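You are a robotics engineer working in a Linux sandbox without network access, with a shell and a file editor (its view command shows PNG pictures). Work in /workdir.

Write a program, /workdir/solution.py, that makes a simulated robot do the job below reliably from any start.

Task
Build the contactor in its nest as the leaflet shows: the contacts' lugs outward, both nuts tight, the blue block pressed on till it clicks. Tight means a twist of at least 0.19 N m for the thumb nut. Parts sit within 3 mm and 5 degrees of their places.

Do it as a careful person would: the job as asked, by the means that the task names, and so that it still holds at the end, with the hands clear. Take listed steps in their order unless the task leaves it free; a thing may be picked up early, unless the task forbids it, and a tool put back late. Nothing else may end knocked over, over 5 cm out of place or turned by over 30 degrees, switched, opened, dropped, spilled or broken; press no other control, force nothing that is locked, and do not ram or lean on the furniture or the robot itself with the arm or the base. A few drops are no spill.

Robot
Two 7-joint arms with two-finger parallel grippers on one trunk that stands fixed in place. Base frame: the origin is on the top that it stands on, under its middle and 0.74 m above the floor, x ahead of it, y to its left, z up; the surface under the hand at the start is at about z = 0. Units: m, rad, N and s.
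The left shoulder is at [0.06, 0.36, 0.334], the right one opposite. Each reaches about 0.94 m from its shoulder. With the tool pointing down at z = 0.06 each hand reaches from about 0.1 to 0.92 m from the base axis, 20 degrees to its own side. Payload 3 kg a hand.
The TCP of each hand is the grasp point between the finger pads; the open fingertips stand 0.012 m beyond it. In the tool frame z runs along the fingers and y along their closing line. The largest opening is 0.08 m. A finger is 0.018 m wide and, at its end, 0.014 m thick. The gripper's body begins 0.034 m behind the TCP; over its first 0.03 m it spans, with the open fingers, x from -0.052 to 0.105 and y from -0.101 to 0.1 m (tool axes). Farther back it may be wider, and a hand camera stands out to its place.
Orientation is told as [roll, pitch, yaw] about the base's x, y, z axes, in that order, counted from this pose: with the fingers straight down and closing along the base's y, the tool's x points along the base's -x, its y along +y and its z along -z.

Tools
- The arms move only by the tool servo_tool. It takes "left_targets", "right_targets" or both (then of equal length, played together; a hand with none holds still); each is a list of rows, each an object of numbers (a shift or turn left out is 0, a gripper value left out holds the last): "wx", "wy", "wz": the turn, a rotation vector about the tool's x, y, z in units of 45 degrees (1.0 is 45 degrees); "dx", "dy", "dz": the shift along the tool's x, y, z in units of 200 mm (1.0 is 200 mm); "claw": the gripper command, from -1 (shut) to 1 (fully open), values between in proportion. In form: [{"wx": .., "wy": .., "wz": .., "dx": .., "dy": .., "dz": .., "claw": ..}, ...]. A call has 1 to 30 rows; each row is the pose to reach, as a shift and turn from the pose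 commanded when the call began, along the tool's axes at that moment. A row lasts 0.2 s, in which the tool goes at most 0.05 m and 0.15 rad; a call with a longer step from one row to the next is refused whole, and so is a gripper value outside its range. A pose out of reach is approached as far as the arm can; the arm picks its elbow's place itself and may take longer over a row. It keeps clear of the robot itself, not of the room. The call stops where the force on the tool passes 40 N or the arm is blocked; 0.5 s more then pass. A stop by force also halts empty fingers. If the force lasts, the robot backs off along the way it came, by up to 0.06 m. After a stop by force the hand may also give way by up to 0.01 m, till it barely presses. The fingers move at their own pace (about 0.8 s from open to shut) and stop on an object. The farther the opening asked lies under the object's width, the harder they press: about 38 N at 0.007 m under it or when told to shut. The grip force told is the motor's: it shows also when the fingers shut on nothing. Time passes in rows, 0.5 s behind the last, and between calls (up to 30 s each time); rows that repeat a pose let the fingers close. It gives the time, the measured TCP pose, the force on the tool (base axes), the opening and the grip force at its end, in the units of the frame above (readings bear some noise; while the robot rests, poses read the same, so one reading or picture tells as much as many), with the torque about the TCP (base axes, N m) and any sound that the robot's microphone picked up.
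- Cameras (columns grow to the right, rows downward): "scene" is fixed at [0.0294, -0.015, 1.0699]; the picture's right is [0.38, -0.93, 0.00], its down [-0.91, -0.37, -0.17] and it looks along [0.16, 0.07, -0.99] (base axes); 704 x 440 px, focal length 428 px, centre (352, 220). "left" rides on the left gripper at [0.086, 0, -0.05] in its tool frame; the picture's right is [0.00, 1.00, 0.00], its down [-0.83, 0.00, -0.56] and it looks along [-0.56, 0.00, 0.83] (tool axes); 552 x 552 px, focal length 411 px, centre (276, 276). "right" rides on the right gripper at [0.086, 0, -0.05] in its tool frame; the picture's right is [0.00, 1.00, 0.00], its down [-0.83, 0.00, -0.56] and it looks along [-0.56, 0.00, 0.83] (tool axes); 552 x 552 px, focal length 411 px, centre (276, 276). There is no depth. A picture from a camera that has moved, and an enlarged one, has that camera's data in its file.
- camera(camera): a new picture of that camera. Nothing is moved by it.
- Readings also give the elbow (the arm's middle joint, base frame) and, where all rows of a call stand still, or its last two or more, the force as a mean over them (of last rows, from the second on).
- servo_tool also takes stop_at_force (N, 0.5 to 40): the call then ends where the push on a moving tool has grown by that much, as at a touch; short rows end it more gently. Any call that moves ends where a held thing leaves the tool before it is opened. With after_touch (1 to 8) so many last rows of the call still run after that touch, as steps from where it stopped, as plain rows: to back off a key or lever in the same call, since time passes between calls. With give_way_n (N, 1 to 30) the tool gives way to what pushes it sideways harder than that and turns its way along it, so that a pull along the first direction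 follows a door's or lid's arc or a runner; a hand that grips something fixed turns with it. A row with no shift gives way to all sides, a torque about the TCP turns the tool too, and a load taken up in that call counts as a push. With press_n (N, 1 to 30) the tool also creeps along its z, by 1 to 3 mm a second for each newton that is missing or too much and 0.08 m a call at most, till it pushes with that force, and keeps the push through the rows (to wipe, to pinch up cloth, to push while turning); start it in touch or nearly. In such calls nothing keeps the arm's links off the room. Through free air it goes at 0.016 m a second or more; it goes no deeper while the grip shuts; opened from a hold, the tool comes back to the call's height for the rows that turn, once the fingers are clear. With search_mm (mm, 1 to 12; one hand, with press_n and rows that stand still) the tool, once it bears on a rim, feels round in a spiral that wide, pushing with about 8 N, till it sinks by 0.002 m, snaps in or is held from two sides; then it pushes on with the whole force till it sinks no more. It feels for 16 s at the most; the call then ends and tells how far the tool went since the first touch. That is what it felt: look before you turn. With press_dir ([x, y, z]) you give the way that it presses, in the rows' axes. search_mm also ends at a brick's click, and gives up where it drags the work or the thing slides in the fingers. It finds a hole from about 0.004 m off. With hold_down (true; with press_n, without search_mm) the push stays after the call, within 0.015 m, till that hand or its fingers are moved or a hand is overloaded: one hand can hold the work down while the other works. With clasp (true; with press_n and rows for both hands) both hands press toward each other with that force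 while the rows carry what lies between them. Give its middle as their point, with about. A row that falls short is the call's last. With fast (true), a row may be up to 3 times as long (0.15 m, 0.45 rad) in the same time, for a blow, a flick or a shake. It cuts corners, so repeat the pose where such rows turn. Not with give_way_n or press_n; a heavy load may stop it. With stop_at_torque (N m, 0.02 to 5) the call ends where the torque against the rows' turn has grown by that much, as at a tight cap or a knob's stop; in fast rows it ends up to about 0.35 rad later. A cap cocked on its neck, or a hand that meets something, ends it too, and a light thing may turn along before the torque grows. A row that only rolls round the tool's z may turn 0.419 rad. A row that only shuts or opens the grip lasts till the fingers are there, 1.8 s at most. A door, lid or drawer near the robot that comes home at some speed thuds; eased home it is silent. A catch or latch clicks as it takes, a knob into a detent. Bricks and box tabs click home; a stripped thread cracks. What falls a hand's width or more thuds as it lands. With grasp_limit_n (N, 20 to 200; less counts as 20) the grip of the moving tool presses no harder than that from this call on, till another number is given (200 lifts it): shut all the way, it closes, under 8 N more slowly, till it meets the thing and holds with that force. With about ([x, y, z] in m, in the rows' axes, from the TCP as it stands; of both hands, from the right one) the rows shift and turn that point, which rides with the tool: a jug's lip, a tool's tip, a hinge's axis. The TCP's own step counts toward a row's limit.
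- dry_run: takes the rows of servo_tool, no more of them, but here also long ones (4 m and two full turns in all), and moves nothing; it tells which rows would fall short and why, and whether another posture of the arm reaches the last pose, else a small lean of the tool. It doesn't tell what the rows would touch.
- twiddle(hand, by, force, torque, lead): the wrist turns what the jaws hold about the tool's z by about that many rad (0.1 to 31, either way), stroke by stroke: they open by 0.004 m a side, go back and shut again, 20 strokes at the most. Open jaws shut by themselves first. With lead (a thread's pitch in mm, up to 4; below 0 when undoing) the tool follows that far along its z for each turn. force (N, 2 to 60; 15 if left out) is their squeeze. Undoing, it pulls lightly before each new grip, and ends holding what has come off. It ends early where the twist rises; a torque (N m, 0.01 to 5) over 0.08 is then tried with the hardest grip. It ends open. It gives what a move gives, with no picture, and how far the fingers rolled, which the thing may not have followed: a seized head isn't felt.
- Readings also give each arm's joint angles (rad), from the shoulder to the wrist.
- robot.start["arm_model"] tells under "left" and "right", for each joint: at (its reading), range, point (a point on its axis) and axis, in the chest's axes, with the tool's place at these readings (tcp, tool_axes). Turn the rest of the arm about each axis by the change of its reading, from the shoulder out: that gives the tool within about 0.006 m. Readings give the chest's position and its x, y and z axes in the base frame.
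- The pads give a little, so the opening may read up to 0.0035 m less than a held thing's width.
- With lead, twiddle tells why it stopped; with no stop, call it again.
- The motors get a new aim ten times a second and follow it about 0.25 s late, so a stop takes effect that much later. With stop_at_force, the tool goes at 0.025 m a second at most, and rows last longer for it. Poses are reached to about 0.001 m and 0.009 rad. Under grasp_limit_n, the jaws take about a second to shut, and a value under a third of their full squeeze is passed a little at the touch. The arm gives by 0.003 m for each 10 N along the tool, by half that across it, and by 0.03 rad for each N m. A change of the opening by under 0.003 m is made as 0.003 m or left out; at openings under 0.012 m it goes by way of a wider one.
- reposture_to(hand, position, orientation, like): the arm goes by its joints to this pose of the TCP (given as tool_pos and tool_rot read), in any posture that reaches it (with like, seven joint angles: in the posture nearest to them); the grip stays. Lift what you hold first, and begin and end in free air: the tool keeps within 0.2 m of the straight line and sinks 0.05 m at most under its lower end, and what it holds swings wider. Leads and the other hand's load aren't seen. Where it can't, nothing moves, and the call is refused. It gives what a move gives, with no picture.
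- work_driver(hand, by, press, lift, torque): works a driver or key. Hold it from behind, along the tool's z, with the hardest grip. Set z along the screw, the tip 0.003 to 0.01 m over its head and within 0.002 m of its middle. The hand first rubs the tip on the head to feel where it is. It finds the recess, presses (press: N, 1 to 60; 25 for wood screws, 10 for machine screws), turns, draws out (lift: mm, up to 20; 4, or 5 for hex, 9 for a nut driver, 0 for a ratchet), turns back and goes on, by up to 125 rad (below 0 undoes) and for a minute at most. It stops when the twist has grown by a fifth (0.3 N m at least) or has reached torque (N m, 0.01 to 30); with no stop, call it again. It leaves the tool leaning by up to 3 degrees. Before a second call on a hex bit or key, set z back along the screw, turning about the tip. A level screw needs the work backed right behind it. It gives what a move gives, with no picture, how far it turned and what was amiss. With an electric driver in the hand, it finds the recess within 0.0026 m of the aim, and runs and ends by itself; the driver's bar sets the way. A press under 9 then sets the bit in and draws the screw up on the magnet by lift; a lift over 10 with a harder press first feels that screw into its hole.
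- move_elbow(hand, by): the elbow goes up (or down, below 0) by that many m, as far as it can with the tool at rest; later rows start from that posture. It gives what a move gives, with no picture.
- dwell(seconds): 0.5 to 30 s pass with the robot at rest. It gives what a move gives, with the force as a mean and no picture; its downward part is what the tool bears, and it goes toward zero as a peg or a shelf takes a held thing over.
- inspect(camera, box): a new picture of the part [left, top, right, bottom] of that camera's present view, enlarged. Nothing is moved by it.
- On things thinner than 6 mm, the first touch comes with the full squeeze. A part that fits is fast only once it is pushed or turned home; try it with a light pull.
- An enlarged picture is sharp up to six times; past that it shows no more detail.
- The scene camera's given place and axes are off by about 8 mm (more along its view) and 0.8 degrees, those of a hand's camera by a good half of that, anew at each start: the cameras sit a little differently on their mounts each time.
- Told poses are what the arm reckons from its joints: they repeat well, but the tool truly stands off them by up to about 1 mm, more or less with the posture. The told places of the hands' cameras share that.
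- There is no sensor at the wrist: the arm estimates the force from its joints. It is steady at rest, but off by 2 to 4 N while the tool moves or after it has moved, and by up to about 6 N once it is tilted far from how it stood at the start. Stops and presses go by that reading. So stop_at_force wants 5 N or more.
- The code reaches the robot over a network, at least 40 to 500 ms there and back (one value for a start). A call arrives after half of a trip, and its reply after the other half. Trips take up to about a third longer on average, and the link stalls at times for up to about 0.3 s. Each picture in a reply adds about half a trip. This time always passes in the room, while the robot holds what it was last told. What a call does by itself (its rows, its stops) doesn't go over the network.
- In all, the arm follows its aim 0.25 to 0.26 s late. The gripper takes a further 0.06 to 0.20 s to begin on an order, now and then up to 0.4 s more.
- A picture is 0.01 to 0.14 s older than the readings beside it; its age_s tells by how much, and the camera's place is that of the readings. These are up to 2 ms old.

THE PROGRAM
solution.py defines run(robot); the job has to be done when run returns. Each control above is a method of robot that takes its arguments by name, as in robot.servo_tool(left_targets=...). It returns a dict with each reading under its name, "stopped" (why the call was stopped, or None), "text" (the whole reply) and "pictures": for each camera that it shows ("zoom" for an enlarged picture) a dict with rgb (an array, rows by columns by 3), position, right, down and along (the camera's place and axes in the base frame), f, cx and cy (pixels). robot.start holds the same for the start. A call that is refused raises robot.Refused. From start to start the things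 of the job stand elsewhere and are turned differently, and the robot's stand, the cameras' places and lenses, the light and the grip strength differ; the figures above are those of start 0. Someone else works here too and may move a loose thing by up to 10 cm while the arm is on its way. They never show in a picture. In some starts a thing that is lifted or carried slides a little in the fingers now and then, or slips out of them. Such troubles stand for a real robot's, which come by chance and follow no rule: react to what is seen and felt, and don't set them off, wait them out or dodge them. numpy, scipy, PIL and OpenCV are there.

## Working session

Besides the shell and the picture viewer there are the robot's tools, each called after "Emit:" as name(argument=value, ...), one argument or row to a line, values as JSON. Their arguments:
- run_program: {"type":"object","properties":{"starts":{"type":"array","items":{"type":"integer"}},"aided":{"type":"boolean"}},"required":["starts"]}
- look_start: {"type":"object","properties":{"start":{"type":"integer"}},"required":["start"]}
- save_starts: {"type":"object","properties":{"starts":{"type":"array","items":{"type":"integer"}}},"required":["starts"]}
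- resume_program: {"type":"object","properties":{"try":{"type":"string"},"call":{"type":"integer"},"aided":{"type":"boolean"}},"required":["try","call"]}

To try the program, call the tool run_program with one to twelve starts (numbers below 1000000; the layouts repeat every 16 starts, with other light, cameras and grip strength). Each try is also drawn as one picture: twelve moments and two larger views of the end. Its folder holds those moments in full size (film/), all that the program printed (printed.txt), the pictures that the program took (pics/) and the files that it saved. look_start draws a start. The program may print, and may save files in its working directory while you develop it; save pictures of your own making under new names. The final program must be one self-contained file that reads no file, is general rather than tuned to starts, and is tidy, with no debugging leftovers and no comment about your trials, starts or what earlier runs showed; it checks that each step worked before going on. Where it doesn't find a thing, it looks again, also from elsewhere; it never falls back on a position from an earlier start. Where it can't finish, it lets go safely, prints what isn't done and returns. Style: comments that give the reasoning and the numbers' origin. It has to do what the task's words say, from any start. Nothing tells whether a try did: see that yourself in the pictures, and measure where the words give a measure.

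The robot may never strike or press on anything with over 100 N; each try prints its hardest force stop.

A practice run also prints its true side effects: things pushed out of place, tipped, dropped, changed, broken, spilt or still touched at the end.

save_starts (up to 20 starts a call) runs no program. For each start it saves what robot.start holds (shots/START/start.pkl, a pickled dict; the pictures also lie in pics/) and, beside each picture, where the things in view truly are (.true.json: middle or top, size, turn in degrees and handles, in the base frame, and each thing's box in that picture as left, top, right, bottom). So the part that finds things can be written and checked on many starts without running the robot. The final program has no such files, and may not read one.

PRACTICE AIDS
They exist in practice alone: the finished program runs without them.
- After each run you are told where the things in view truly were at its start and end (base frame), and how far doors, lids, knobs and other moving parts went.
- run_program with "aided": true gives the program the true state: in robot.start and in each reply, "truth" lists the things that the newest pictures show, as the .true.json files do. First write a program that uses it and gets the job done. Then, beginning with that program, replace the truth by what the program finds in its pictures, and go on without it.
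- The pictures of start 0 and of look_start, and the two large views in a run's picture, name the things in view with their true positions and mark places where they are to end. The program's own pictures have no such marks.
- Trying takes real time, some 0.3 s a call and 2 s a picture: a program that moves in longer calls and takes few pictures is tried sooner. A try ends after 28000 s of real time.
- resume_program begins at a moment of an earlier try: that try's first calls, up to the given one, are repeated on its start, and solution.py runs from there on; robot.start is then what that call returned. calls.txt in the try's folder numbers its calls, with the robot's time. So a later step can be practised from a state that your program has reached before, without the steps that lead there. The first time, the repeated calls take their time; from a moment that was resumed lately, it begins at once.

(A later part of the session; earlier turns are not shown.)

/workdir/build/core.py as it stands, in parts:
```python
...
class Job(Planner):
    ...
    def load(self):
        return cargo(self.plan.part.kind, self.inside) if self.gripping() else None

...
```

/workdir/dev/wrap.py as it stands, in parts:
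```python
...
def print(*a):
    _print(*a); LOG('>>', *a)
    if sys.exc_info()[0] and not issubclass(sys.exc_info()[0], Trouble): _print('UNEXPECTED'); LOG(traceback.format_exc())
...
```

```bash
cd /workdir; cat dev/opt_mid.py; cat runs/062_start150/printed.txt | cut -c1-200; grep -n -i "block\|stop" runs/062_start150/calls.txt | head; head -3 runs/062_start150/calls.txt; ls runs/062_start150/film; grep -h "other arm" runs/0[3-6]*/dev.log runs/0[3-6]*/printed.txt | grep -v "\[dry\]" | cut -c1-170 | sort | uniq -c | sort -rn | head -20; grep -l "was blocked" runs/0[3-6]*/printed.txt runs/0[3-6]*/dev.log
```

```text
# resume in the middle of a plain run: the stock is taken anew, with the built parts at their seats
BUILT = [('coil', 0), ('spring', 0), ('carrier', 0), ('rail', None)]
def run(robot):
    global P, _log, JOB
    P = Proxy(robot); _log = open('dev.log', 'w'); t0 = time.time()
    P.start = pickle.load(open('/workdir/shots/0/start.pkl', 'rb'))
    job = JOB = Job(P)
    for a in job.arms:
        a.reply = robot.dwell(seconds=0.5); a.aim = a.told(); a.gains = 1.0; a.gains = white_balance(a.look())
    job.fallen.add('rail')
    g = job.gauge
    def gauge(arm):
        g(arm); job.placed = []
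        for kind, i in BUILT:
            seats = job.open_seats(STEP_OF[kind])
            seat = seats[i] if i is not None else max(seats, key=lambda s: s[0, 3])
            t = Thing(kind, seat); t.seat = seat; job.placed.append(t)
    job.gauge = gauge
    DEV['stop'] = lambda j: len(j.placed) > 4
    try:
        try: job.work(); print('BUILT')
        except Trouble as t: print('NOT FINISHED', t)
    except SystemExit: pass
    except Exception: print(traceback.format_exc()[-2500:])
    pickle.dump(REC, open('rec.pkl', 'wb')); LOG('END real %.0f cpu %.0f' % (time.time() - t0, time.process_time()))
hook(Planner, 'reaches', lambda j, r, arm, part, grip, relief: LOG('   reaches', arm.hand, part.kind, p3(part.T @ grip.T), 'no route' if r is None else r))
hook(Planner, 'workable', lambda j, r, plan, relief: LOG('   workable', plan.arm.hand, plan.part.kind, p3(plan.part.T @ plan.grip.T), p3(plan.target), r))
_na = Job.add_part
def _ap(j, step):
    for _ in range(NTRY):
        attempt(j.advance, step)
        if len(j.placed) > 4: break
    raise SystemExit
NTRY = 10
Job.add_part = _ap
Setback: the left arm stopped on its way: stopped in row 27 (right hand): the arm was blocked; the commanded pose is now the measured one
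Setback: the left arm stopped on its way: stopped in row 4 (left hand): the arm was blocked (forearm on the other arm); the commanded pose is now the measured one
Setback: the left arm stopped on its way: stopped in row 3 (left hand): the arm was blocked (arm near the other arm); the commanded pose is now the measured one
Setback: the left arm stopped on its way: stopped in row 4 (left hand): the arm was blocked (arm near the other arm); the commanded pose is now the measured one
The contactor is built.
1 1.3 s servo_tool
2 4.1 s reposture_to
3 5.3 s servo_tool
00_0s.png
01_36s.png
02_86s.png
03_139s.png
04_195s.png
05_305s.png
06_426s.png
07_657s.png
08_774s.png
09_948s.png
10_1265s.png
11_1412s.png
      1 Setback: the left arm stopped on its way: stopped in row 4 (left hand): the arm was blocked (forearm on the other arm); the commanded pose is now the measured one
      1 Setback: the left arm stopped on its way: stopped in row 4 (left hand): the arm was blocked (arm near the other arm); the commanded pose is now the measured one
      1 Setback: the left arm stopped on its way: stopped in row 3 (left hand): the arm was blocked (arm near the other arm); the commanded pose is now the measured one
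      1  909    [reach] r as the arm can: row 13 (row 13: the arm would meet the other arm; short by 0.019 m and 0.052 rad)
      1  902    [reach] r as the arm can: row 13 (row 13: the arm would meet the other arm; short by 0.021 m and 0.052 rad)
      1  856    [reach] r as the arm can: row 19 (row 19: the arm would meet the other arm; short by 0.018 m and 0.087 rad)
      1  787    [reach] r as the arm can: row 13 (row 13: the arm would meet the other arm; short by 0.021 m and 0.052 rad)
      1  709    [reach] r as the arm can: row 13 (row 13: the arm would meet the other arm; short by 0.029 m and 0.035 rad)
runs/046_start101/printed.txt
runs/047_start117/printed.txt
runs/062_start150/printed.txt
runs/062_start165/printed.txt
runs/034_start36/dev.log
```

View /workdir/runs/062_start150/film.png

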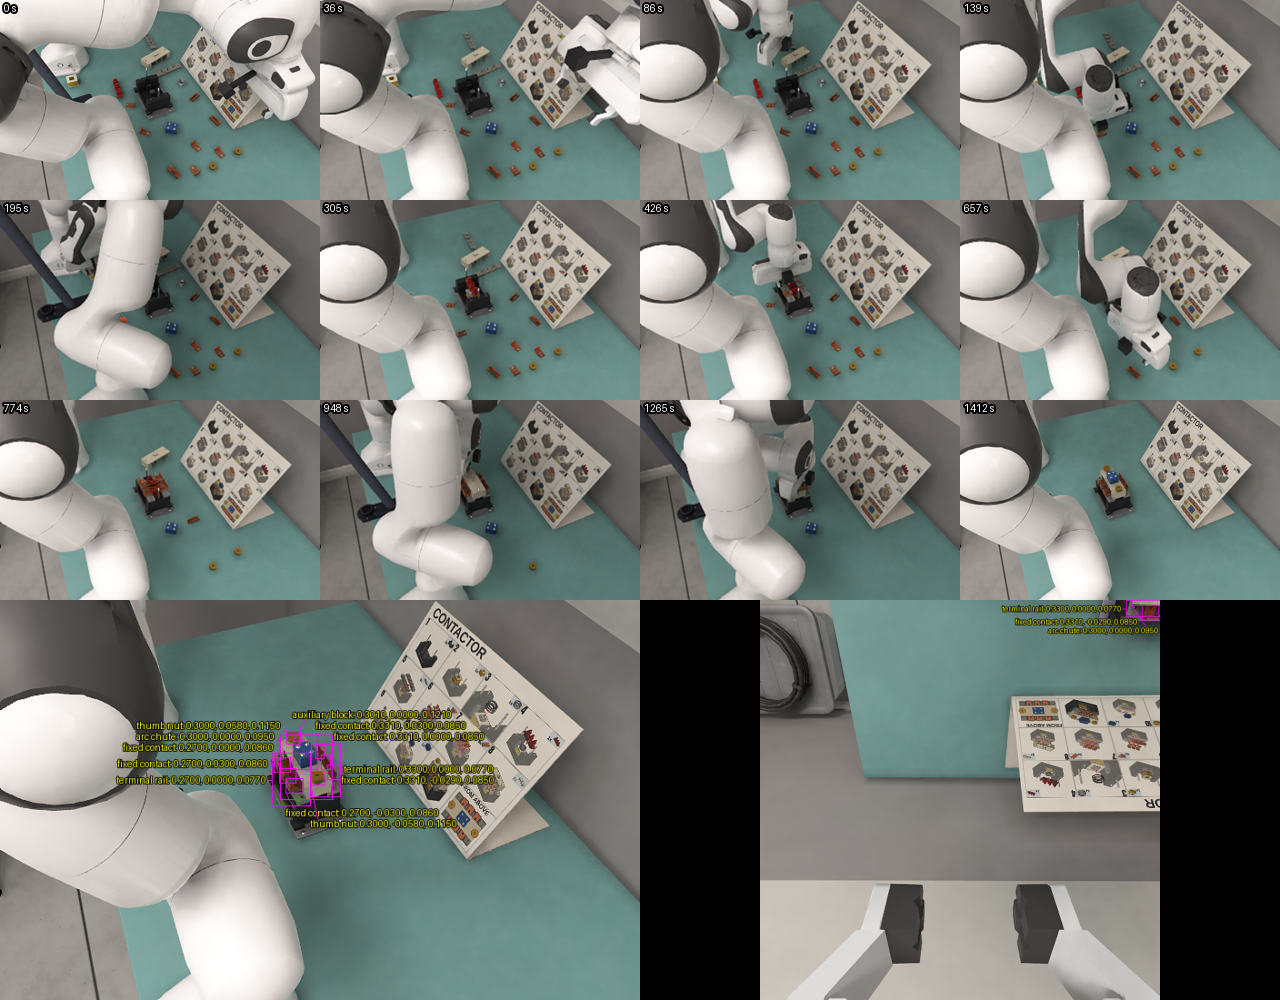

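```bash
cd /workdir; cat > /tmp/tl.py <<'E'
import glob,json,os,sys,numpy as np
run=sys.argv[1]
calls=[l.split() for l in open(run+'/calls.txt')]
fs=sorted([f for f in glob.glob(run+'/pics/*.json') if not os.path.basename(f).startswith('000') and 'true' not in f],key=lambda f:int(os.path.basename(f).split('_')[0]))
cams=[c for c in calls if c[3] in('camera','inspect')]
print(len(fs),len(cams))
prev=0;out=[]
for c,f in zip(cams,fs):
    d=json.load(open(f)); n=int(c[0]); between=''.join({'servo_tool':'s','dry_run':'d','reposture_to':'R','twiddle':'t'}.get(k[3],'?') for k in calls[prev:n-1]); prev=n
    if c[3]=='camera' and (len(between)>3): print(c[0],c[1],os.path.basename(f)[:-5],np.round(np.array(d['position'])*1000).astype(int),between)
E
python3 /tmp/tl.py runs/062_start150 | cut -c1-90
```

```text
196 196
5 8.1 006_left [316 380 730] sRsR
55 81.3 068_left [134 -74 312] dsssRdss
69 114.5 085_left [248 -79 135] ddds
83 133.7 102_left [184 -71 156] sssds
93 144.9 113_left [ 31 238 160] dddddddds
98 151.0 119_left [ 30 238 131] dsss
103 156.0 125_left [122 203 175] dsds
109 165.4 132_left [120 203 191] sssds
119 186.7 144_right [120  88 116] dsssRddss
124 192.6 149_right [118  89  84] dsss
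129 198.8 155_right [301 -92 146] dsds
164 245.6 193_right [181  33 137] ddds
178 264.2 209_right [159  93 162] sssds
187 274.3 219_right [159  74  78] dsss
192 280.2 224_right [302 -86 202] dsds
210 310.1 244_left [346 360 115] dsssRdds
236 342.0 272_left [339 111 115] ddds
249 361.5 286_left [314 321 125] ssss
263 387.8 301_left [360   1 177] sdsss
298 434.1 338_left [ 431 -231  115] ddss
326 469.7 367_left [ 84 -16  74] dsss
331 476.6 373_left [348  59 177] dsds
374 537.8 418_left [349 118 180] sdss
388 556.8 433_left [231 -11 162] ddds
393 563.0 438_left [230 -11 115] dsss
399 575.1 444_left [134 141 160] dsdss
405 584.5 450_left [131 140 174] sssds
414 604.8 460_right [145  53 116] dssRddss
465 666.8 513_left [ 332 -288  307] dsssRddssdsddssdssddssdsddssdsdds
499 717.1 548_left [ 320 -293   66] dsss
504 723.9 553_left [302  87 177] dsds
520 747.1 570_left [ 367 -100  114] ddds
533 766.5 583_left [ 302 -160  129] ssss
543 786.5 594_right [ 400 -247  116] dsssRddss
624 1097.1 680_right [240  -5 218] stss
639 1121.7 695_right [ 245 -126  204] sdss
661 1349.3 720_right [ 242 -122  218] stss
668 1363.2 727_left [358 -97 115] dsRdds
691 1399.6 750_left [388   0 219] ssssss
```

```bash
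cd /workdir; sed -n 430,466p runs/062_start150/calls.txt | tr '\n' ';'; cat > solution.py <<'E'
import pickle
def run(robot):
    s=robot.start
    print(s['text'][:1500])
    pickle.dump({k:v for k,v in s.items() if k!='pictures'},open('s.pkl','wb'))
    robot.camera(camera='scene')
E
```

```text
430 625.9 s servo_tool;431 626.1 s camera;432 627.2 s dry_run;433 633.9 s servo_tool;434 634.9 s servo_tool;435 636.6 s servo_tool;436 638.0 s reposture_to;437 638.3 s dry_run;438 638.6 s dry_run;439 645.6 s servo_tool;440 646.6 s servo_tool;441 646.9 s dry_run;442 648.0 s servo_tool;443 648.4 s dry_run;444 648.7 s dry_run;445 650.1 s servo_tool;446 651.0 s servo_tool;447 651.3 s dry_run;448 652.5 s servo_tool;449 654.2 s servo_tool;450 654.6 s dry_run;451 654.8 s dry_run;452 656.2 s servo_tool;453 657.1 s servo_tool;454 657.6 s dry_run;455 658.7 s servo_tool;456 659.1 s dry_run;457 659.3 s dry_run;458 660.7 s servo_tool;459 661.6 s servo_tool;460 661.9 s dry_run;461 663.1 s servo_tool;462 663.4 s dry_run;463 663.7 s dry_run;464 666.5 s servo_tool;465 666.8 s camera;466 668.0 s dry_run;
```

Emit:
resume_program(
  try="062_start150",
  call=439,
)

```text
start 150: the program ran to its end; ended at 646 s after 1 calls; force stops 0; side effects: none; picture: runs/063_start150/film.png
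truly, at the start (base frame, m): magnet coil middle [0.027, 0.215, 0.014], turned -93.0 degrees; return spring middle [0.446, 0.031, 0.007], turned -146.0 degrees; contact carrier middle [0.186, 0.1, 0.02], turned 85.0 degrees; contact bridge middle [0.47, -0.196, 0.006], turned 12.0 degrees; contact bridge middle [0.456, -0.063, 0.006], turned -68.0 degrees; contact bridge middle [0.238, -0.321, 0.006], turned 19.0 degrees; terminal rail middle [0.422, 0.122, 0.011], turned 8.0 degrees; fixed contact middle [0.352, -0.267, 0.01], turned -164.0 degrees; fixed contact middle [0.206, 0.003, 0.01], turned 58.0 degrees; fixed contact middle [0.211, -0.141, 0.01], turned -133.0 degrees; terminal rail middle [0.43, 0.352, 0.011], turned -93.0 degrees; fixed contact middle [0.304, -0.343, 0.01], turned 4.0 degrees; fixed contact middle [0.414, -0.32, 0.01], turned -173.0 degrees; arc chute middle [0.404, 0.211, 0.02], turned -161.0 degrees; thumb nut middle [0.471, -0.343, 0.007], turned 4.0 degrees; thumb nut middle [0.363, -0.357, 0.007], turned -30.0 degrees
truly, at the end (base frame, m): contact bridge middle [0.47, -0.196, 0.006], turned 12.0 degrees; contact bridge middle [0.456, -0.063, 0.006], turned -68.0 degrees; contact bridge middle [0.238, -0.321, 0.006], turned 19.0 degrees; terminal rail middle [0.271, 0.0, 0.077], turned 90.0 degrees; terminal rail middle [0.331, 0.001, 0.077], turned -90.0 degrees; fixed contact middle [0.332, 0.001, 0.086], turned 91.0 degrees; fixed contact middle [0.332, -0.029, 0.086], turned 90.0 degrees; arc chute middle [0.404, 0.211, 0.02], turned -161.0 degrees; thumb nut middle [0.471, -0.343, 0.007], turned 4.0 degrees; thumb nut middle [0.363, -0.357, 0.007], turned -30.0 degrees; auxiliary block middle [0.304, -0.168, 0.013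], turned 142.0 degrees; magnet frame middle [0.3, 0.0, 0.063], turned -90.0 degrees
time: 645.6
left_tool_pos: [0.2335, -0.3222, 0.149]
left_tool_rot: [-0.014, -0.002, -2.817]
left_wrist_force: [-1.0, -0.5, -0.4]
left_ft_torque: [-0.21, -0.15, -0.21]
left_opening: 0.0563
left_grasp_force: 0.1
left_joint angles: [0.668, 0.922, 0.876, 1.499, -0.754, 1.098, -1.107]
left_elbow: [0.243, 0.1351, 0.483]
right_tool_pos: [0.4001, -0.3802, 0.6796]
right_tool_rot: [0.002, -0.003, 0.0]
right_wrist_force: [0.2, -1.7, 1.6]
right_ft_torque: [-0.04, 0.04, 0.01]
right_opening: 0.0132
right_grasp_force: 0.0
right_joint angles: [-0.072, -0.456, 0.007, 1.604, 0.005, 1.988, -0.065]
right_elbow: [-0.0049, -0.3549, 0.654]
left joints allow a turn about the tool's z of: [2.618, 0.0]
the left forearm leant on something, up to 12 N
chest position: [0.0001, -0.0, 0.334]
chest axes: [[1.0, 0.0, 0.0], [0.0, 1.0, 0.0], [0.0, 0.0, 1.0]]
stops so far: 1
stopped in row 27 (right hand): the arm was blocked; the commanded pose is now the measured one
```

```bash
cd /workdir && cp /tmp/solution_final4.py solution.py && md5sum solution.py && cat src/50_arm.py
```

```text
72194233b618388463cdee9e36a75c93  solution.py
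# -------------------------------------------------------------------- arms
# The hand's frame is the tool's, turned over so that z points up the hand.  An
# upright hand is then flat(x, y, z, yaw), and yaw tells where its camera is.

# The camera's pose on the hand, as the robot's description gives it.
CAMERA = pose((0.086, 0, 0.05), turn(y=34.28 * DEG) @ np.array([[0, -1, 0], [-1, 0, 0], [0, 0, -1]]))
ROW_NAMES = ("dx", "dy", "dz", "wx", "wy", "wz")
ROW_UNITS = np.array([0.2, -0.2, -0.2, 45 * DEG, -45 * DEG, -45 * DEG])
WIDE = 80       # the jaws' largest opening; all openings are in mm
# The force reading is off by up to 4 N in motion, so a lighter touch would be a false alarm.
TOUCH = 6
# The arms' feet and the camera's post, as x, y and the radius within which the robot lets no part of a hand come.
PILLARS = np.array([(0.06, 0.36, 0.097), (0.06, -0.36, 0.097), (0, 0, 0.024)])
# From this height an arm may go by its joints: the hand then sinks up to 0.05 m, and the leaflet is 0.27 m high.
ALOFT = 0.4
UTMOST = 1.05                               # the strain past which a pose is not worth a dry run
SHARES = np.linspace(0, 1, 41)[:, None]     # the stages of a way, from its start to its end
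# Points all over the hand: a few to keep off the pillars, and many (without the fingers) to keep off the things.
BULK = np.vstack([skin(palm_model() + finger_model(30), 30), flange_points(84, 105, 135, 15)])
PALM = np.vstack([skin(palm_model(), 8), flange_points(84, 105, 125, 10), flange_points(110, 135, 250, 10)])


@lru_cache(None)
def finger_shape(opening):
    """What the fingers hide in a picture; a little bulkier than they are."""
    return Shape(finger_model(opening, 1.5), 50)


def between(start, goal, stride=0.047, swing=0.14):
    """Poses on the straight way to goal, no farther apart than a row may go."""
    step = untwist(inv(start) @ goal)
    count = max(1, int(np.ceil(max(norm(step[:3]) / stride, norm(step[3:]) / swing))))
    return [start @ twist(step * (i + 1) / count) for i in range(count)]


def off_pillars(poses, points):
    """For each pose, how far these points of the hand keep from the pillars."""
    places = points @ poses[:, :2, :3].transpose(0, 2, 1) + poses[:, None, :2, 3]
    return (norm(places[:, :, None] - PILLARS[:, :2], axis=3) - PILLARS[:, 2]).min((1, 2))


class Arm:
    def __init__(self, robot, hand):
        self.robot, self.hand, self.side = robot, hand, 1 if hand == "left" else -1
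        self.reply = robot.start
        self.shoulder = np.add(robot.start["chest position"], robot.start["arm_model"][hand]["point"][1])
        self.aim = self.told()          # the pose last commanded, from which rows count
        self.mount = np.eye(4)          # how the camera truly sits, against how it is told to
        self.slack = np.eye(4)          # what the last look at the frame said the told pose is off by
        # High over its own side: out of the other arm's way, and of its camera's.
        self.home = flat(0.4, 0.38 * self.side, 0.68, np.pi)
        self.parked = False
        self.bound = np.inf             # how far ahead it may come; a wall stands just behind the bench
        self.sounds = []                # what the microphone has picked up since it was last cleared
        self.gains = 1.0
        self.gains = white_balance(self.view(robot.start["pictures"][hand]))

    def read(self, name):
        return self.reply[f"{self.hand}_{name}"]

    def told(self):
        axes = Rotation.from_euler("xyz", self.read("tool_rot")).as_matrix() @ turn(z=np.pi)
        return pose(self.read("tool_pos"), axes)

    @property
    def opening(self):
        return self.read("opening") / MM

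    def steps(self, poses):
        """Shifts and turns from the present aim; a turn counts on past half a circle, as the robot takes it."""
        steps = [np.zeros(6)]
        for T in poses:
            step = untwist(inv(self.aim) @ T)
            other = np.r_[step[:3], step[3:] - 2 * np.pi * unit(step[3:])]
            steps.append(min(step, other, key=lambda choice: norm(choice - steps[-1])))
        return np.array(steps)

    def rows(self, poses, opening=None):
        """The fingers wait for three rows, as a way begins by rising clear."""
        rows = [dict(zip(ROW_NAMES, step.tolist())) for step in self.steps(poses)[1:] / ROW_UNITS]
        if opening is not None:
            for row in rows[min(3, len(rows) - 1):]:
                row["claw"] = float(np.clip(2 * opening / WIDE - 1, -1, 1))
        return {f"{self.hand}_targets": rows}

    def call(self, tool, **arguments):
        try:
            self.reply = getattr(self.robot, tool)(**arguments)
        except self.robot.Refused as refusal:
            raise Trouble(f"the {self.hand} arm refused {tool}: {refusal}") from refusal

    def servo(self, poses, opening=None, **options):
        """Plays rows; gives why they were stopped, or None."""
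        self.call("servo_tool", **self.rows(poses, opening), **options)
        self.parked = False
        self.sounds.append(str(self.reply.get("heard")))
        stopped, short = self.reply["stopped"], "out of reach" in self.reply["text"]
        self.aim = self.told() if stopped or short else poses[-1]
        if short and not stopped and self.miss(poses[-1]) > 5:
            raise OutOfReach(f"the {self.hand} arm fell short of its aim")
        return stopped

    def miss(self, T):
        """How far the hand is off a pose, in mm; 0.6 degrees count as one."""
        step = untwist(inv(T) @ self.told())
        return max(norm(step[:3]) / MM, norm(step[3:]) / (0.6 * DEG))

    def move(self, waypoints, opening=None, stride=0.047, **options):
        poses = [T for a, b in zip([self.aim, *waypoints], waypoints) for T in between(a, b, stride)]
        poses.append(poses[-1])         # a row to settle in, as a picture often follows
        while poses:
            # A call takes 30 rows; far from its first pose their turns grow, and one over 0.15 rad is refused.
            fitting = norm(np.diff(self.steps(poses[:30])[:, 3:], axis=0), axis=1) < 0.149
            count = int(np.cumprod(fitting).sum())
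            stopped, poses = self.servo(poses[:count], opening, **options), poses[count:]
            if stopped:
                raise Trouble(f"the {self.hand} arm stopped on its way: {stopped}")
        if self.miss(self.aim) > 1.7:       # it lags where a joint has far to go
            self.servo([self.aim] * 5)

    def creep(self, waypoints):
        """Moves slowly, where the hand comes close to things; a bump ends the move."""
        self.move(waypoints, stride=0.01, stop_at_force=2 * TOUCH)

    def eased(self, goal, drifts):
        """Where the robot itself is in the way of a goal, moves it away by the least of these drifts that will do."""
        if off_pillars(goal[None], BULK)[0] >= 0.08:
            return goal
        place = goal[:2, 3]
        away = unit(place - min(PILLARS[:, :2], key=lambda pillar: norm(place - pillar)))
        goals = (flat(*drift * MM * away) @ goal for drift in (0, *drifts))
        return next((T for T in goals if self.can(between(self.aim, T, 0.02))), goal)

    def rise(self, height, stride=0.047):
        self.move([self.eased(raised(self.aim, height), (12, 25, 50))], stride=stride)

    def feel(self, goal, stride=1.6 * MM, force=TOUCH):
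        """Goes slowly to goal, or till it touches something; gives why it stopped, or None."""
        poses = between(self.aim, goal, stride, 0.04)
        return first(self.servo(poses[i:i + 30], stop_at_force=force) for i in range(0, len(poses), 30))

    def corrected(self, now, wanted):
        """The aim that takes the hand from where it is seen to where it is wanted.

        The motors' aims lie on a grid of 1 mm and half a degree, so only whole steps tell truly.
        """
        shift = np.round((wanted[:3, 3] - now[:3, 3]) / MM) * MM
        swing = np.round(untwist(wanted @ inv(now))[3:] / (0.5 * DEG)) * 0.5 * DEG
        return pose(self.aim[:3, 3] + shift, turn(*swing) @ self.aim[:3, :3])

    def grip(self, opening):
        return self.servo([self.aim], opening)

    def push(self, force):
        """Presses down, and eases off again by as much as the arm gave: 0.3 mm for each newton."""
        resting = self.read("wrist_force")[2]
        self.servo([self.aim] * 15, press_n=force)
        self.aim = self.told()
        self.servo([raised(self.aim, max(0.0, self.read("wrist_force")[2] - resting) * 0.3 * MM)] * 3)
        self.aim = self.told()

    def clicked(self):
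        return any(word in sound for sound in self.sounds for word in ("snap", "click"))

    def grope(self):
        """Feels round for the way on, with a light push, where a held part bears on a rim."""
        self.servo([self.aim] * 3, press_n=8, search_mm=2)
        self.aim = self.told()

    def screw(self, angle, torque, squeeze):
        """Turns a nut on an M5 stud (pitch 0.8 mm); says whether the twist rose to this torque."""
        self.call("twiddle", hand=self.hand, by=angle, force=squeeze, torque=torque, lead=np.copysign(0.8, angle))
        self.aim = self.told()
        return "rose to the torque" in str(self.reply["stopped"])

    def can(self, poses, opening=None):
        """Asks the robot whether the arm can follow these poses without meeting its limits or itself."""
        try:
            return f"{self.hand} hand would fall short" not in self.robot.dry_run(**self.rows(poses, opening))
        except self.robot.Refused:
            return False

    def unwind(self):
        """Takes the arm home by its joints, to its plain posture, so that its elbow cannot drift from job to job."""
        if self.aim[2, 3] < ALOFT - 0.01:
            self.rise(ALOFT - self.aim[2, 3])
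        self.call("reposture_to", hand=self.hand, position=self.home[:3, 3].tolist(), orientation=[0, 0, 0],
                  like=[-0.03, -0.45, 0, 1.6, 0, 1.99, -0.05])
        self.aim, self.parked = self.told(), not self.reply["stopped"]
        if not self.parked:
            raise Trouble(f"the {self.hand} arm stopped on its way home: {self.reply['stopped']}")

    def view(self, picture):
        view = View(picture, self.mount, self.gains)
        view.arm = self
        view.fingers = [Thing("fingers", self.seen(view), shape=finger_shape(round(self.opening)))]
        return view

    def seen(self, view):
        """The hand's pose in a view; the camera's pose is told more steadily than the tool's."""
        return view.T @ inv(CAMERA @ self.mount)

    def look(self):
        return self.view(self.robot.camera(camera=self.hand)["pictures"][self.hand])

    def look_closely(self):
        """The whole view at twice the size, put together from its enlarged quarters."""
        tiles = [[self.robot.inspect(camera=self.hand, box=[x, y, x + 276, y + 276])["pictures"]["zoom"]
                  for x in (0, 276)] for y in (0, 276)]
        return self.view({**tiles[0][0], "rgb": np.vstack([np.hstack([tile["rgb"] for tile in row]) for row in tiles])})

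    def wrists(self, poses):
        """Where the wrist joint is for these poses, and the last joint's angle from the middle of its range.

        By the arm's model the joint is 0.207 m up the hand and 0.088 m to its side.
        """
        ahead, up, place = poses[:, :3, 0], poses[:, :3, 2], poses[:, :3, 3]
        inward = unit(np.cross(up, np.cross(self.shoulder - place, up)))
        roll = self.side * np.arctan2((np.cross(inward, ahead) * up).sum(1), (inward * ahead).sum(1))
        return place + 0.207 * up + 0.088 * inward, wrap(roll + 0.785)

    def undersides(self, poses):
        """Points 70 mm under the middle of the wrist and of the forearm, which bulges some 80 mm to its side."""
        wrists = self.wrists(poses)[0]
        upward = unit(self.shoulder + (0, 0, 0.35) - wrists)
        across = unit(np.cross(poses[:, :3, 2], wrists - poses[:, :3, 3]))
        middles = np.array([wrists + a * across + b * upward for a in span(2, 0.04) for b in (0, 0.06, 0.12)])
        return middles - (0, 0, 0.07)

    def off_wall(self, poses):
        """For each pose, how far the hand and the wrist keep within the bound.

        The wrist's housings are 60 mm in radius; the last one is 0.25 m up the hand.
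        """
        housings = np.vstack([self.undersides(poses)[..., 0], poses[:, 0] @ (0, 0, 0.25, 1)]).max(0) + 0.06
        return self.bound - np.maximum(housings, (poses[:, 0, :3] @ BULK.T).max(1) + poses[:, 0, 3])

    def strain(self, poses):
        """How near each pose is to the arm's limits, or to the robot itself: 0 is easy, 1 is hard, UTMOST the limit.

        By the arm's model the wrist is 0.19 to 0.72 m from the shoulder, and rolls 2.86 rad either way.
        """
        poses = np.array(poses)
        wrists, roll = self.wrists(poses)
        stretch = abs(norm(wrists - self.shoulder, axis=1) - 0.456) / 0.25
        # The robot keeps a forearm 75 mm from the post's axis.
        forearms = wrists[:, :2] + SHARES[::2, None] * (self.shoulder - wrists)[:, :2]
        room = np.minimum(off_pillars(poses, BULK), norm(forearms, axis=2).min(0) - 0.075)
        return np.max([stretch, abs(roll) / 2.75, 1 - room / 0.2 + 0.05 * (room < 0)], axis=0)
```

```bash
cd /workdir && cat dev/wrap.py dev/build.sh dev/st.py && wc -l src/*
```

```text
# ======================= DEV WRAPPER (not part of the final program) =======================
import pickle, time, traceback, os, sys
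DEV = dict(resume=None, stop=None)
class Proxy:
    def __init__(s, r): s._r = r; s.n = 0; s.start = r.start; s.Refused = r.Refused; s.pics = 2
    def __getattr__(s, k):
        f = getattr(s._r, k)
        def g(**kw):
            s.n += 1
            r = f(**kw)
            if k in ('camera', 'inspect'): s.pics += 1
            if r.get('stopped'): LOG(f'   [{k} stopped: {r["stopped"][:400 if "limit" in r["stopped"] else 90]}]')
            for key in r:
                if 'sound' in key.lower() or 'hear' in key.lower(): LOG('   [sound]', key, r[key])
            if k == 'servo_tool' and 'out of reach' in r['text']: LOG('   [reach]', [l for l in r['text'].splitlines() if 'out of reach' in l][0][40:200])
            if k == 'dry_run':
                bad = [v for kk, v in r.items() if 'fall short' in kk]
                if bad: LOG('   [dry]', str(bad[0])[:95])
            return r
        return g
P = None; _log = None; REC = []
def LOG(*a):
    _log.write(f'{P.n:4d} ' + ' '.join(str(x) for x in a) + '\n'); _log.flush()
_print = print
def print(*a):
    _print(*a); LOG('>>', *a)
    if sys.exc_info()[0] and not issubclass(sys.exc_info()[0], Trouble): _print('UNEXPECTED'); LOG(traceback.format_exc())
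def f6(T): return ' '.join(f'{v:.1f}' for v in untwist(T) / spread(1, 1, 1, 1, 1, 1))
def p3(T): return f'({T[0,3]*1e3:.0f},{T[1,3]*1e3:.0f},{T[2,3]*1e3:.0f}) {yaw_of(T)/DEG:.0f}d' + (f' tilt {tilt_of(T)/DEG:.0f}' if tilt_of(T) > 0.03 else '')
def hook(cls, name, after=None, before=None):
    f = getattr(cls, name)
    def g(self, *a, **k):
        if before: before(self, *a, **k)
        r = f(self, *a, **k)
        if after: after(self, r, *a, **k)
        return r
    setattr(cls, name, g)
def rec(job, view, extra=(), tag=''):
    REC.append(dict(call=view.call, pic=view.pic, hand=view.arm.hand, T=view.T, tag=tag, opening=view.arm.opening, fingers=view.fingers[0].T,
                    things=[(t.kind, t.T) for t in [*extra, *job.fixed, *job.loose]], n=len(extra)))
def _v(arm, view, *a): view.call = P.n; view.pic = P.pics
hook(Arm, 'view', _v)
hook(Bench, 'gauge', lambda j, r, arm: LOG('gauge', arm.hand, f6(arm.mount), 'frame', f6(j.frame.T), 'nest', f6(inv(j.frame.T) @ j.nest.T)))
hook(Bench, 'take_stock', lambda j, r: LOG('stock', 'leaflet', p3(j.leaflet.T), 'missing', dict(j.missing()), len(j.loose), [(t.kind, p3(t.T)) for t in j.loose]))
def _n0(j, view, *a): j._before = list(j.loose)
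def _n1(j, r, view, *a):
    for t in j._before:
        if t not in j.loose: LOG('   gone', t.kind, p3(t.T), 'pic', view.pic)
    for t in j.loose:
        if t not in j._before: LOG('   new', t.kind, p3(t.T), 'rest', t.rest(), 'pic', view.pic)
    rec(j, view, tag='note')
hook(Bench, 'note', _n1, _n0)
_imp = imprint_of
def imprint_of(view, part, others):
    LOG('   took', f6(inv(view.arm.seen(view)) @ part.T @ JOB.plan.grip.T), 'z %.1f sup %.2f open %.1f pic %d' % (part.T[2, 3] * 1e3, support(view, part, others), view.arm.opening, view.pic)); rec(JOB, view, [part], 'held')
    return _imp(view, part, others)
def _held(j, part, view):
    LOG('   held', f6(j.inside @ j.plan.grip.T), 'sup %.2f open %.1f pic %d' % (support(view, part, j.assembly), view.arm.opening, view.pic)); rec(j, view, [part], 'held')
hook(Job, 'held', _held)
hook(Bench, 'register', lambda j, r, view, held=(): (rec(j, view, held, 'reg'), setattr(j, '_sup', r), r < 0.6 and LOG('   poor reg %.2f pic %d' % (r, view.pic))))
hook(Job, 'compare', lambda j, r, plan: LOG('      off', f6(inv(r[2] @ j.inside) @ r[1] @ j.inside), 'frame sup %.2f' % j._sup, 'F', plan.arm.read('wrist_force')))
hook(Job, 'approach', before=lambda j, p: LOG('PICK', p.part.kind, p.arm.hand, p3(p.part.T), 'w', p.grip.width, 'hand', p3(p.part.T @ p.grip.T), '->',
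     p3(inv(j.frame.T) @ p.target) if p.drop is not None else 'MAT ' + p3(p.target), 'drop', p.drop, 'rest', p.part.rest(), p.grip.rest))
def checkpoint(j, *a):
    if j.plan: return
    state = dict(arms=[{k: v for k, v in a.__dict__.items() if k != 'robot'} for a in j.arms], 
                 **{k: [{kk: vv for kk, vv in t.__dict__.items() if kk != 'shape'} for t in (getattr(j, k) if k in ('loose', 'placed') else [getattr(j, k)])] for k in ('frame', 'nest', 'leaflet', 'loose', 'placed')})
    for a in state['arms']: a['reply'] = {k: v for k, v in a['reply'].items() if k != 'pictures'}
    os.makedirs('state', exist_ok=True); pickle.dump(state, open(f'state/{P.n}.pkl', 'wb')); LOG('checkpoint', 'cpu %.0f' % time.process_time())
    if DEV['stop'] and DEV['stop'](j): raise SystemExit
hook(Job, 'next_plan', before=checkpoint)
def _sits(j, r, plan, view, heights):
    T = max(r, key=rating_of)[1] if len(heights) > 5 else r[0][1]
    LOG('   SITS', plan.part.kind, f6(inv(plan.target) @ T), 'sup', *('%.2f' % s for s, _ in r), 'pic', view.pic); rec(j, view, [Thing(plan.part.kind, T)], 'sits')
_cal = calibrated
def calibrated(views, stand):
    r = _cal(views, stand); LOG('   calibrated', len(views), *('%.2f' % support(v, stand) for v in views)); return r
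hook(Job, 'sight', lambda j, r, view, part: r or LOG('   not sighted', part.kind, 'pic', view.pic))
hook(Job, 'sitting', _sits)
hook(Job, 'lower', lambda j, r, plan, goal: LOG('   left %.1f' % (r * 1e3)))
hook(Arm, 'servo', lambda a, r, poses, *k, **kw: (r == 'it fell short' or not r and a.miss(a.aim) > 3.5 and not kw.get('press_n')) and LOG('   short', f6(inv(poses[-1]) @ a.told()), 'at', p3(a.told()), a.read('joint angles')))
hook(Job, 'recover', before=lambda j: LOG('RECOVER at', p3(j.plan.arm.aim), 'gripping', j.gripping()))
hook(Bench, 'reconsider', lambda j, r, view, part: LOG('   reconsider', part.kind, 'rest', part.rest(), 'pic', view.pic))
hook(Arm, 'screw', lambda a, r, *k: LOG('   screw', k, r, a.reply.get('fingers rolled'), 'z %.1f' % (a.aim[2, 3] * 1e3)))
_fp = find_propped
def find_propped(views, kind, point, known):
    t = time.process_time(); s, part = r = _fp(views, kind, point, known)
    LOG('   HUNT', kind, np.round(point * 1e3), 'sup %.2f' % s, part and p3(part.T), part and 'rest %d slant %.0f' % (part.rest(), tilt_of(part.stance()) / DEG), 'pics', [v.pic for v in views], 'cpu %.0f' % (time.process_time() - t))
    for v in views: rec(JOB, v, [part], 'hunt'); REC[-1].update(kind=kind, point=point, group=views[0].pic, sure=s)
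    pickle.dump(REC, open('rec.pkl', 'wb'))
    return r
def restore(j, state):
    for a, d in zip(j.arms, state['arms']): a.__dict__.update(d)
    def thing(d):
        t = Thing(d['kind'], d['T']); t.__dict__.update(d); return t
    for k in ('frame', 'nest', 'leaflet'): setattr(j, k, thing(state[k][0]))
    for k in ('loose', 'placed'): setattr(j, k, [thing(d) for d in state[k]])
def run(robot):
    global P, _log, JOB
    P = Proxy(robot); _log = open('dev.log', 'w'); t0 = time.time()
    if DEV['resume']:
        P.start = pickle.load(open('/workdir/shots/0/start.pkl', 'rb'))
    job = JOB = Job(P)
    if DEV['resume']: restore(job, pickle.load(open(DEV['resume'], 'rb'))); job.take_stock = lambda: None
    try:
        try: job.work(); print('BUILT')
        except Trouble as t: print('NOT FINISHED', t)
        job.withdraw()
    except SystemExit: pass
    except Exception: print(''.join(l for l in traceback.format_exc().splitlines(True)[-14:] if '~~' not in l and 'f(self' not in l and ', in g' not in l))
    pickle.dump(REC, open('rec.pkl', 'wb')); LOG('END real %.0f cpu %.0f' % (time.time() - t0, time.process_time()))
hook(Arm, 'grope', lambda a, r: LOG('   GROPE', a.reply['time'], str(a.reply['stopped'])[20:90], a.read('wrist_force'), {k: v for k, v in a.reply.items() if 'since' in k or 'touch' in k}))
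_fe = far_edge
def far_edge(view):
    r = _fe(view); LOG('edge %.3f' % r); return r
def _f0(a, tool, **k): a._f = np.array(a.read('wrist_force'))
def _f1(a, r, tool, **k):
    f = np.array(a.read('wrist_force'))
    if norm(f) > 9 and tool == 'servo_tool' and not k.get('press_n'):
        names = [fr.name for fr in traceback.extract_stack() if fr.name not in ('g', 'call', '_f1', 'servo')][-3:]
        LOG('   FORCE', f, 'was', a._f, 'at', p3(a.told()), 'open %.1f' % a.opening, names)
hook(Arm, 'call', _f1, _f0)
#!/bin/bash
# usage: build.sh [extra dev file appended]
cd /workdir
cat src/*.py > build/core.py
cat build/core.py "$@" > solution.py
python3 -m py_compile solution.py && wc -l solution.py
# loads a checkpoint into a Job without a robot
exec(open('/workdir/dev/h.py').read())
class Fake:
    class Refused(Exception): pass
    start=pickle.load(open('/workdir/shots/0/start.pkl','rb'))
def state(run,call):
    j=Job(Fake()); s=pickle.load(open(f'/workdir/runs/{run}/state/{call}.pkl','rb'))
    for a,d in zip(j.arms,s['arms']): a.__dict__.update(d)
    def thing(d):
        t=Thing(d['kind'],d['T']); t.__dict__.update(d); return t
    for k in ('frame','nest','leaflet'): setattr(j,k,thing(s[k][0]))
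    for k in ('loose','placed'): setattr(j,k,[thing(d) for d in s[k]])
    return j
   130 src/10_geometry.py
   229 src/20_models.py
    50 src/25_shapes.py
   248 src/30_vision.py
   340 src/40_finding.py
   251 src/50_arm.py
   107 src/60_room.py
   238 src/70_plan.py
   320 src/80_bench.py
   596 src/90_job.py
  2509 total
```

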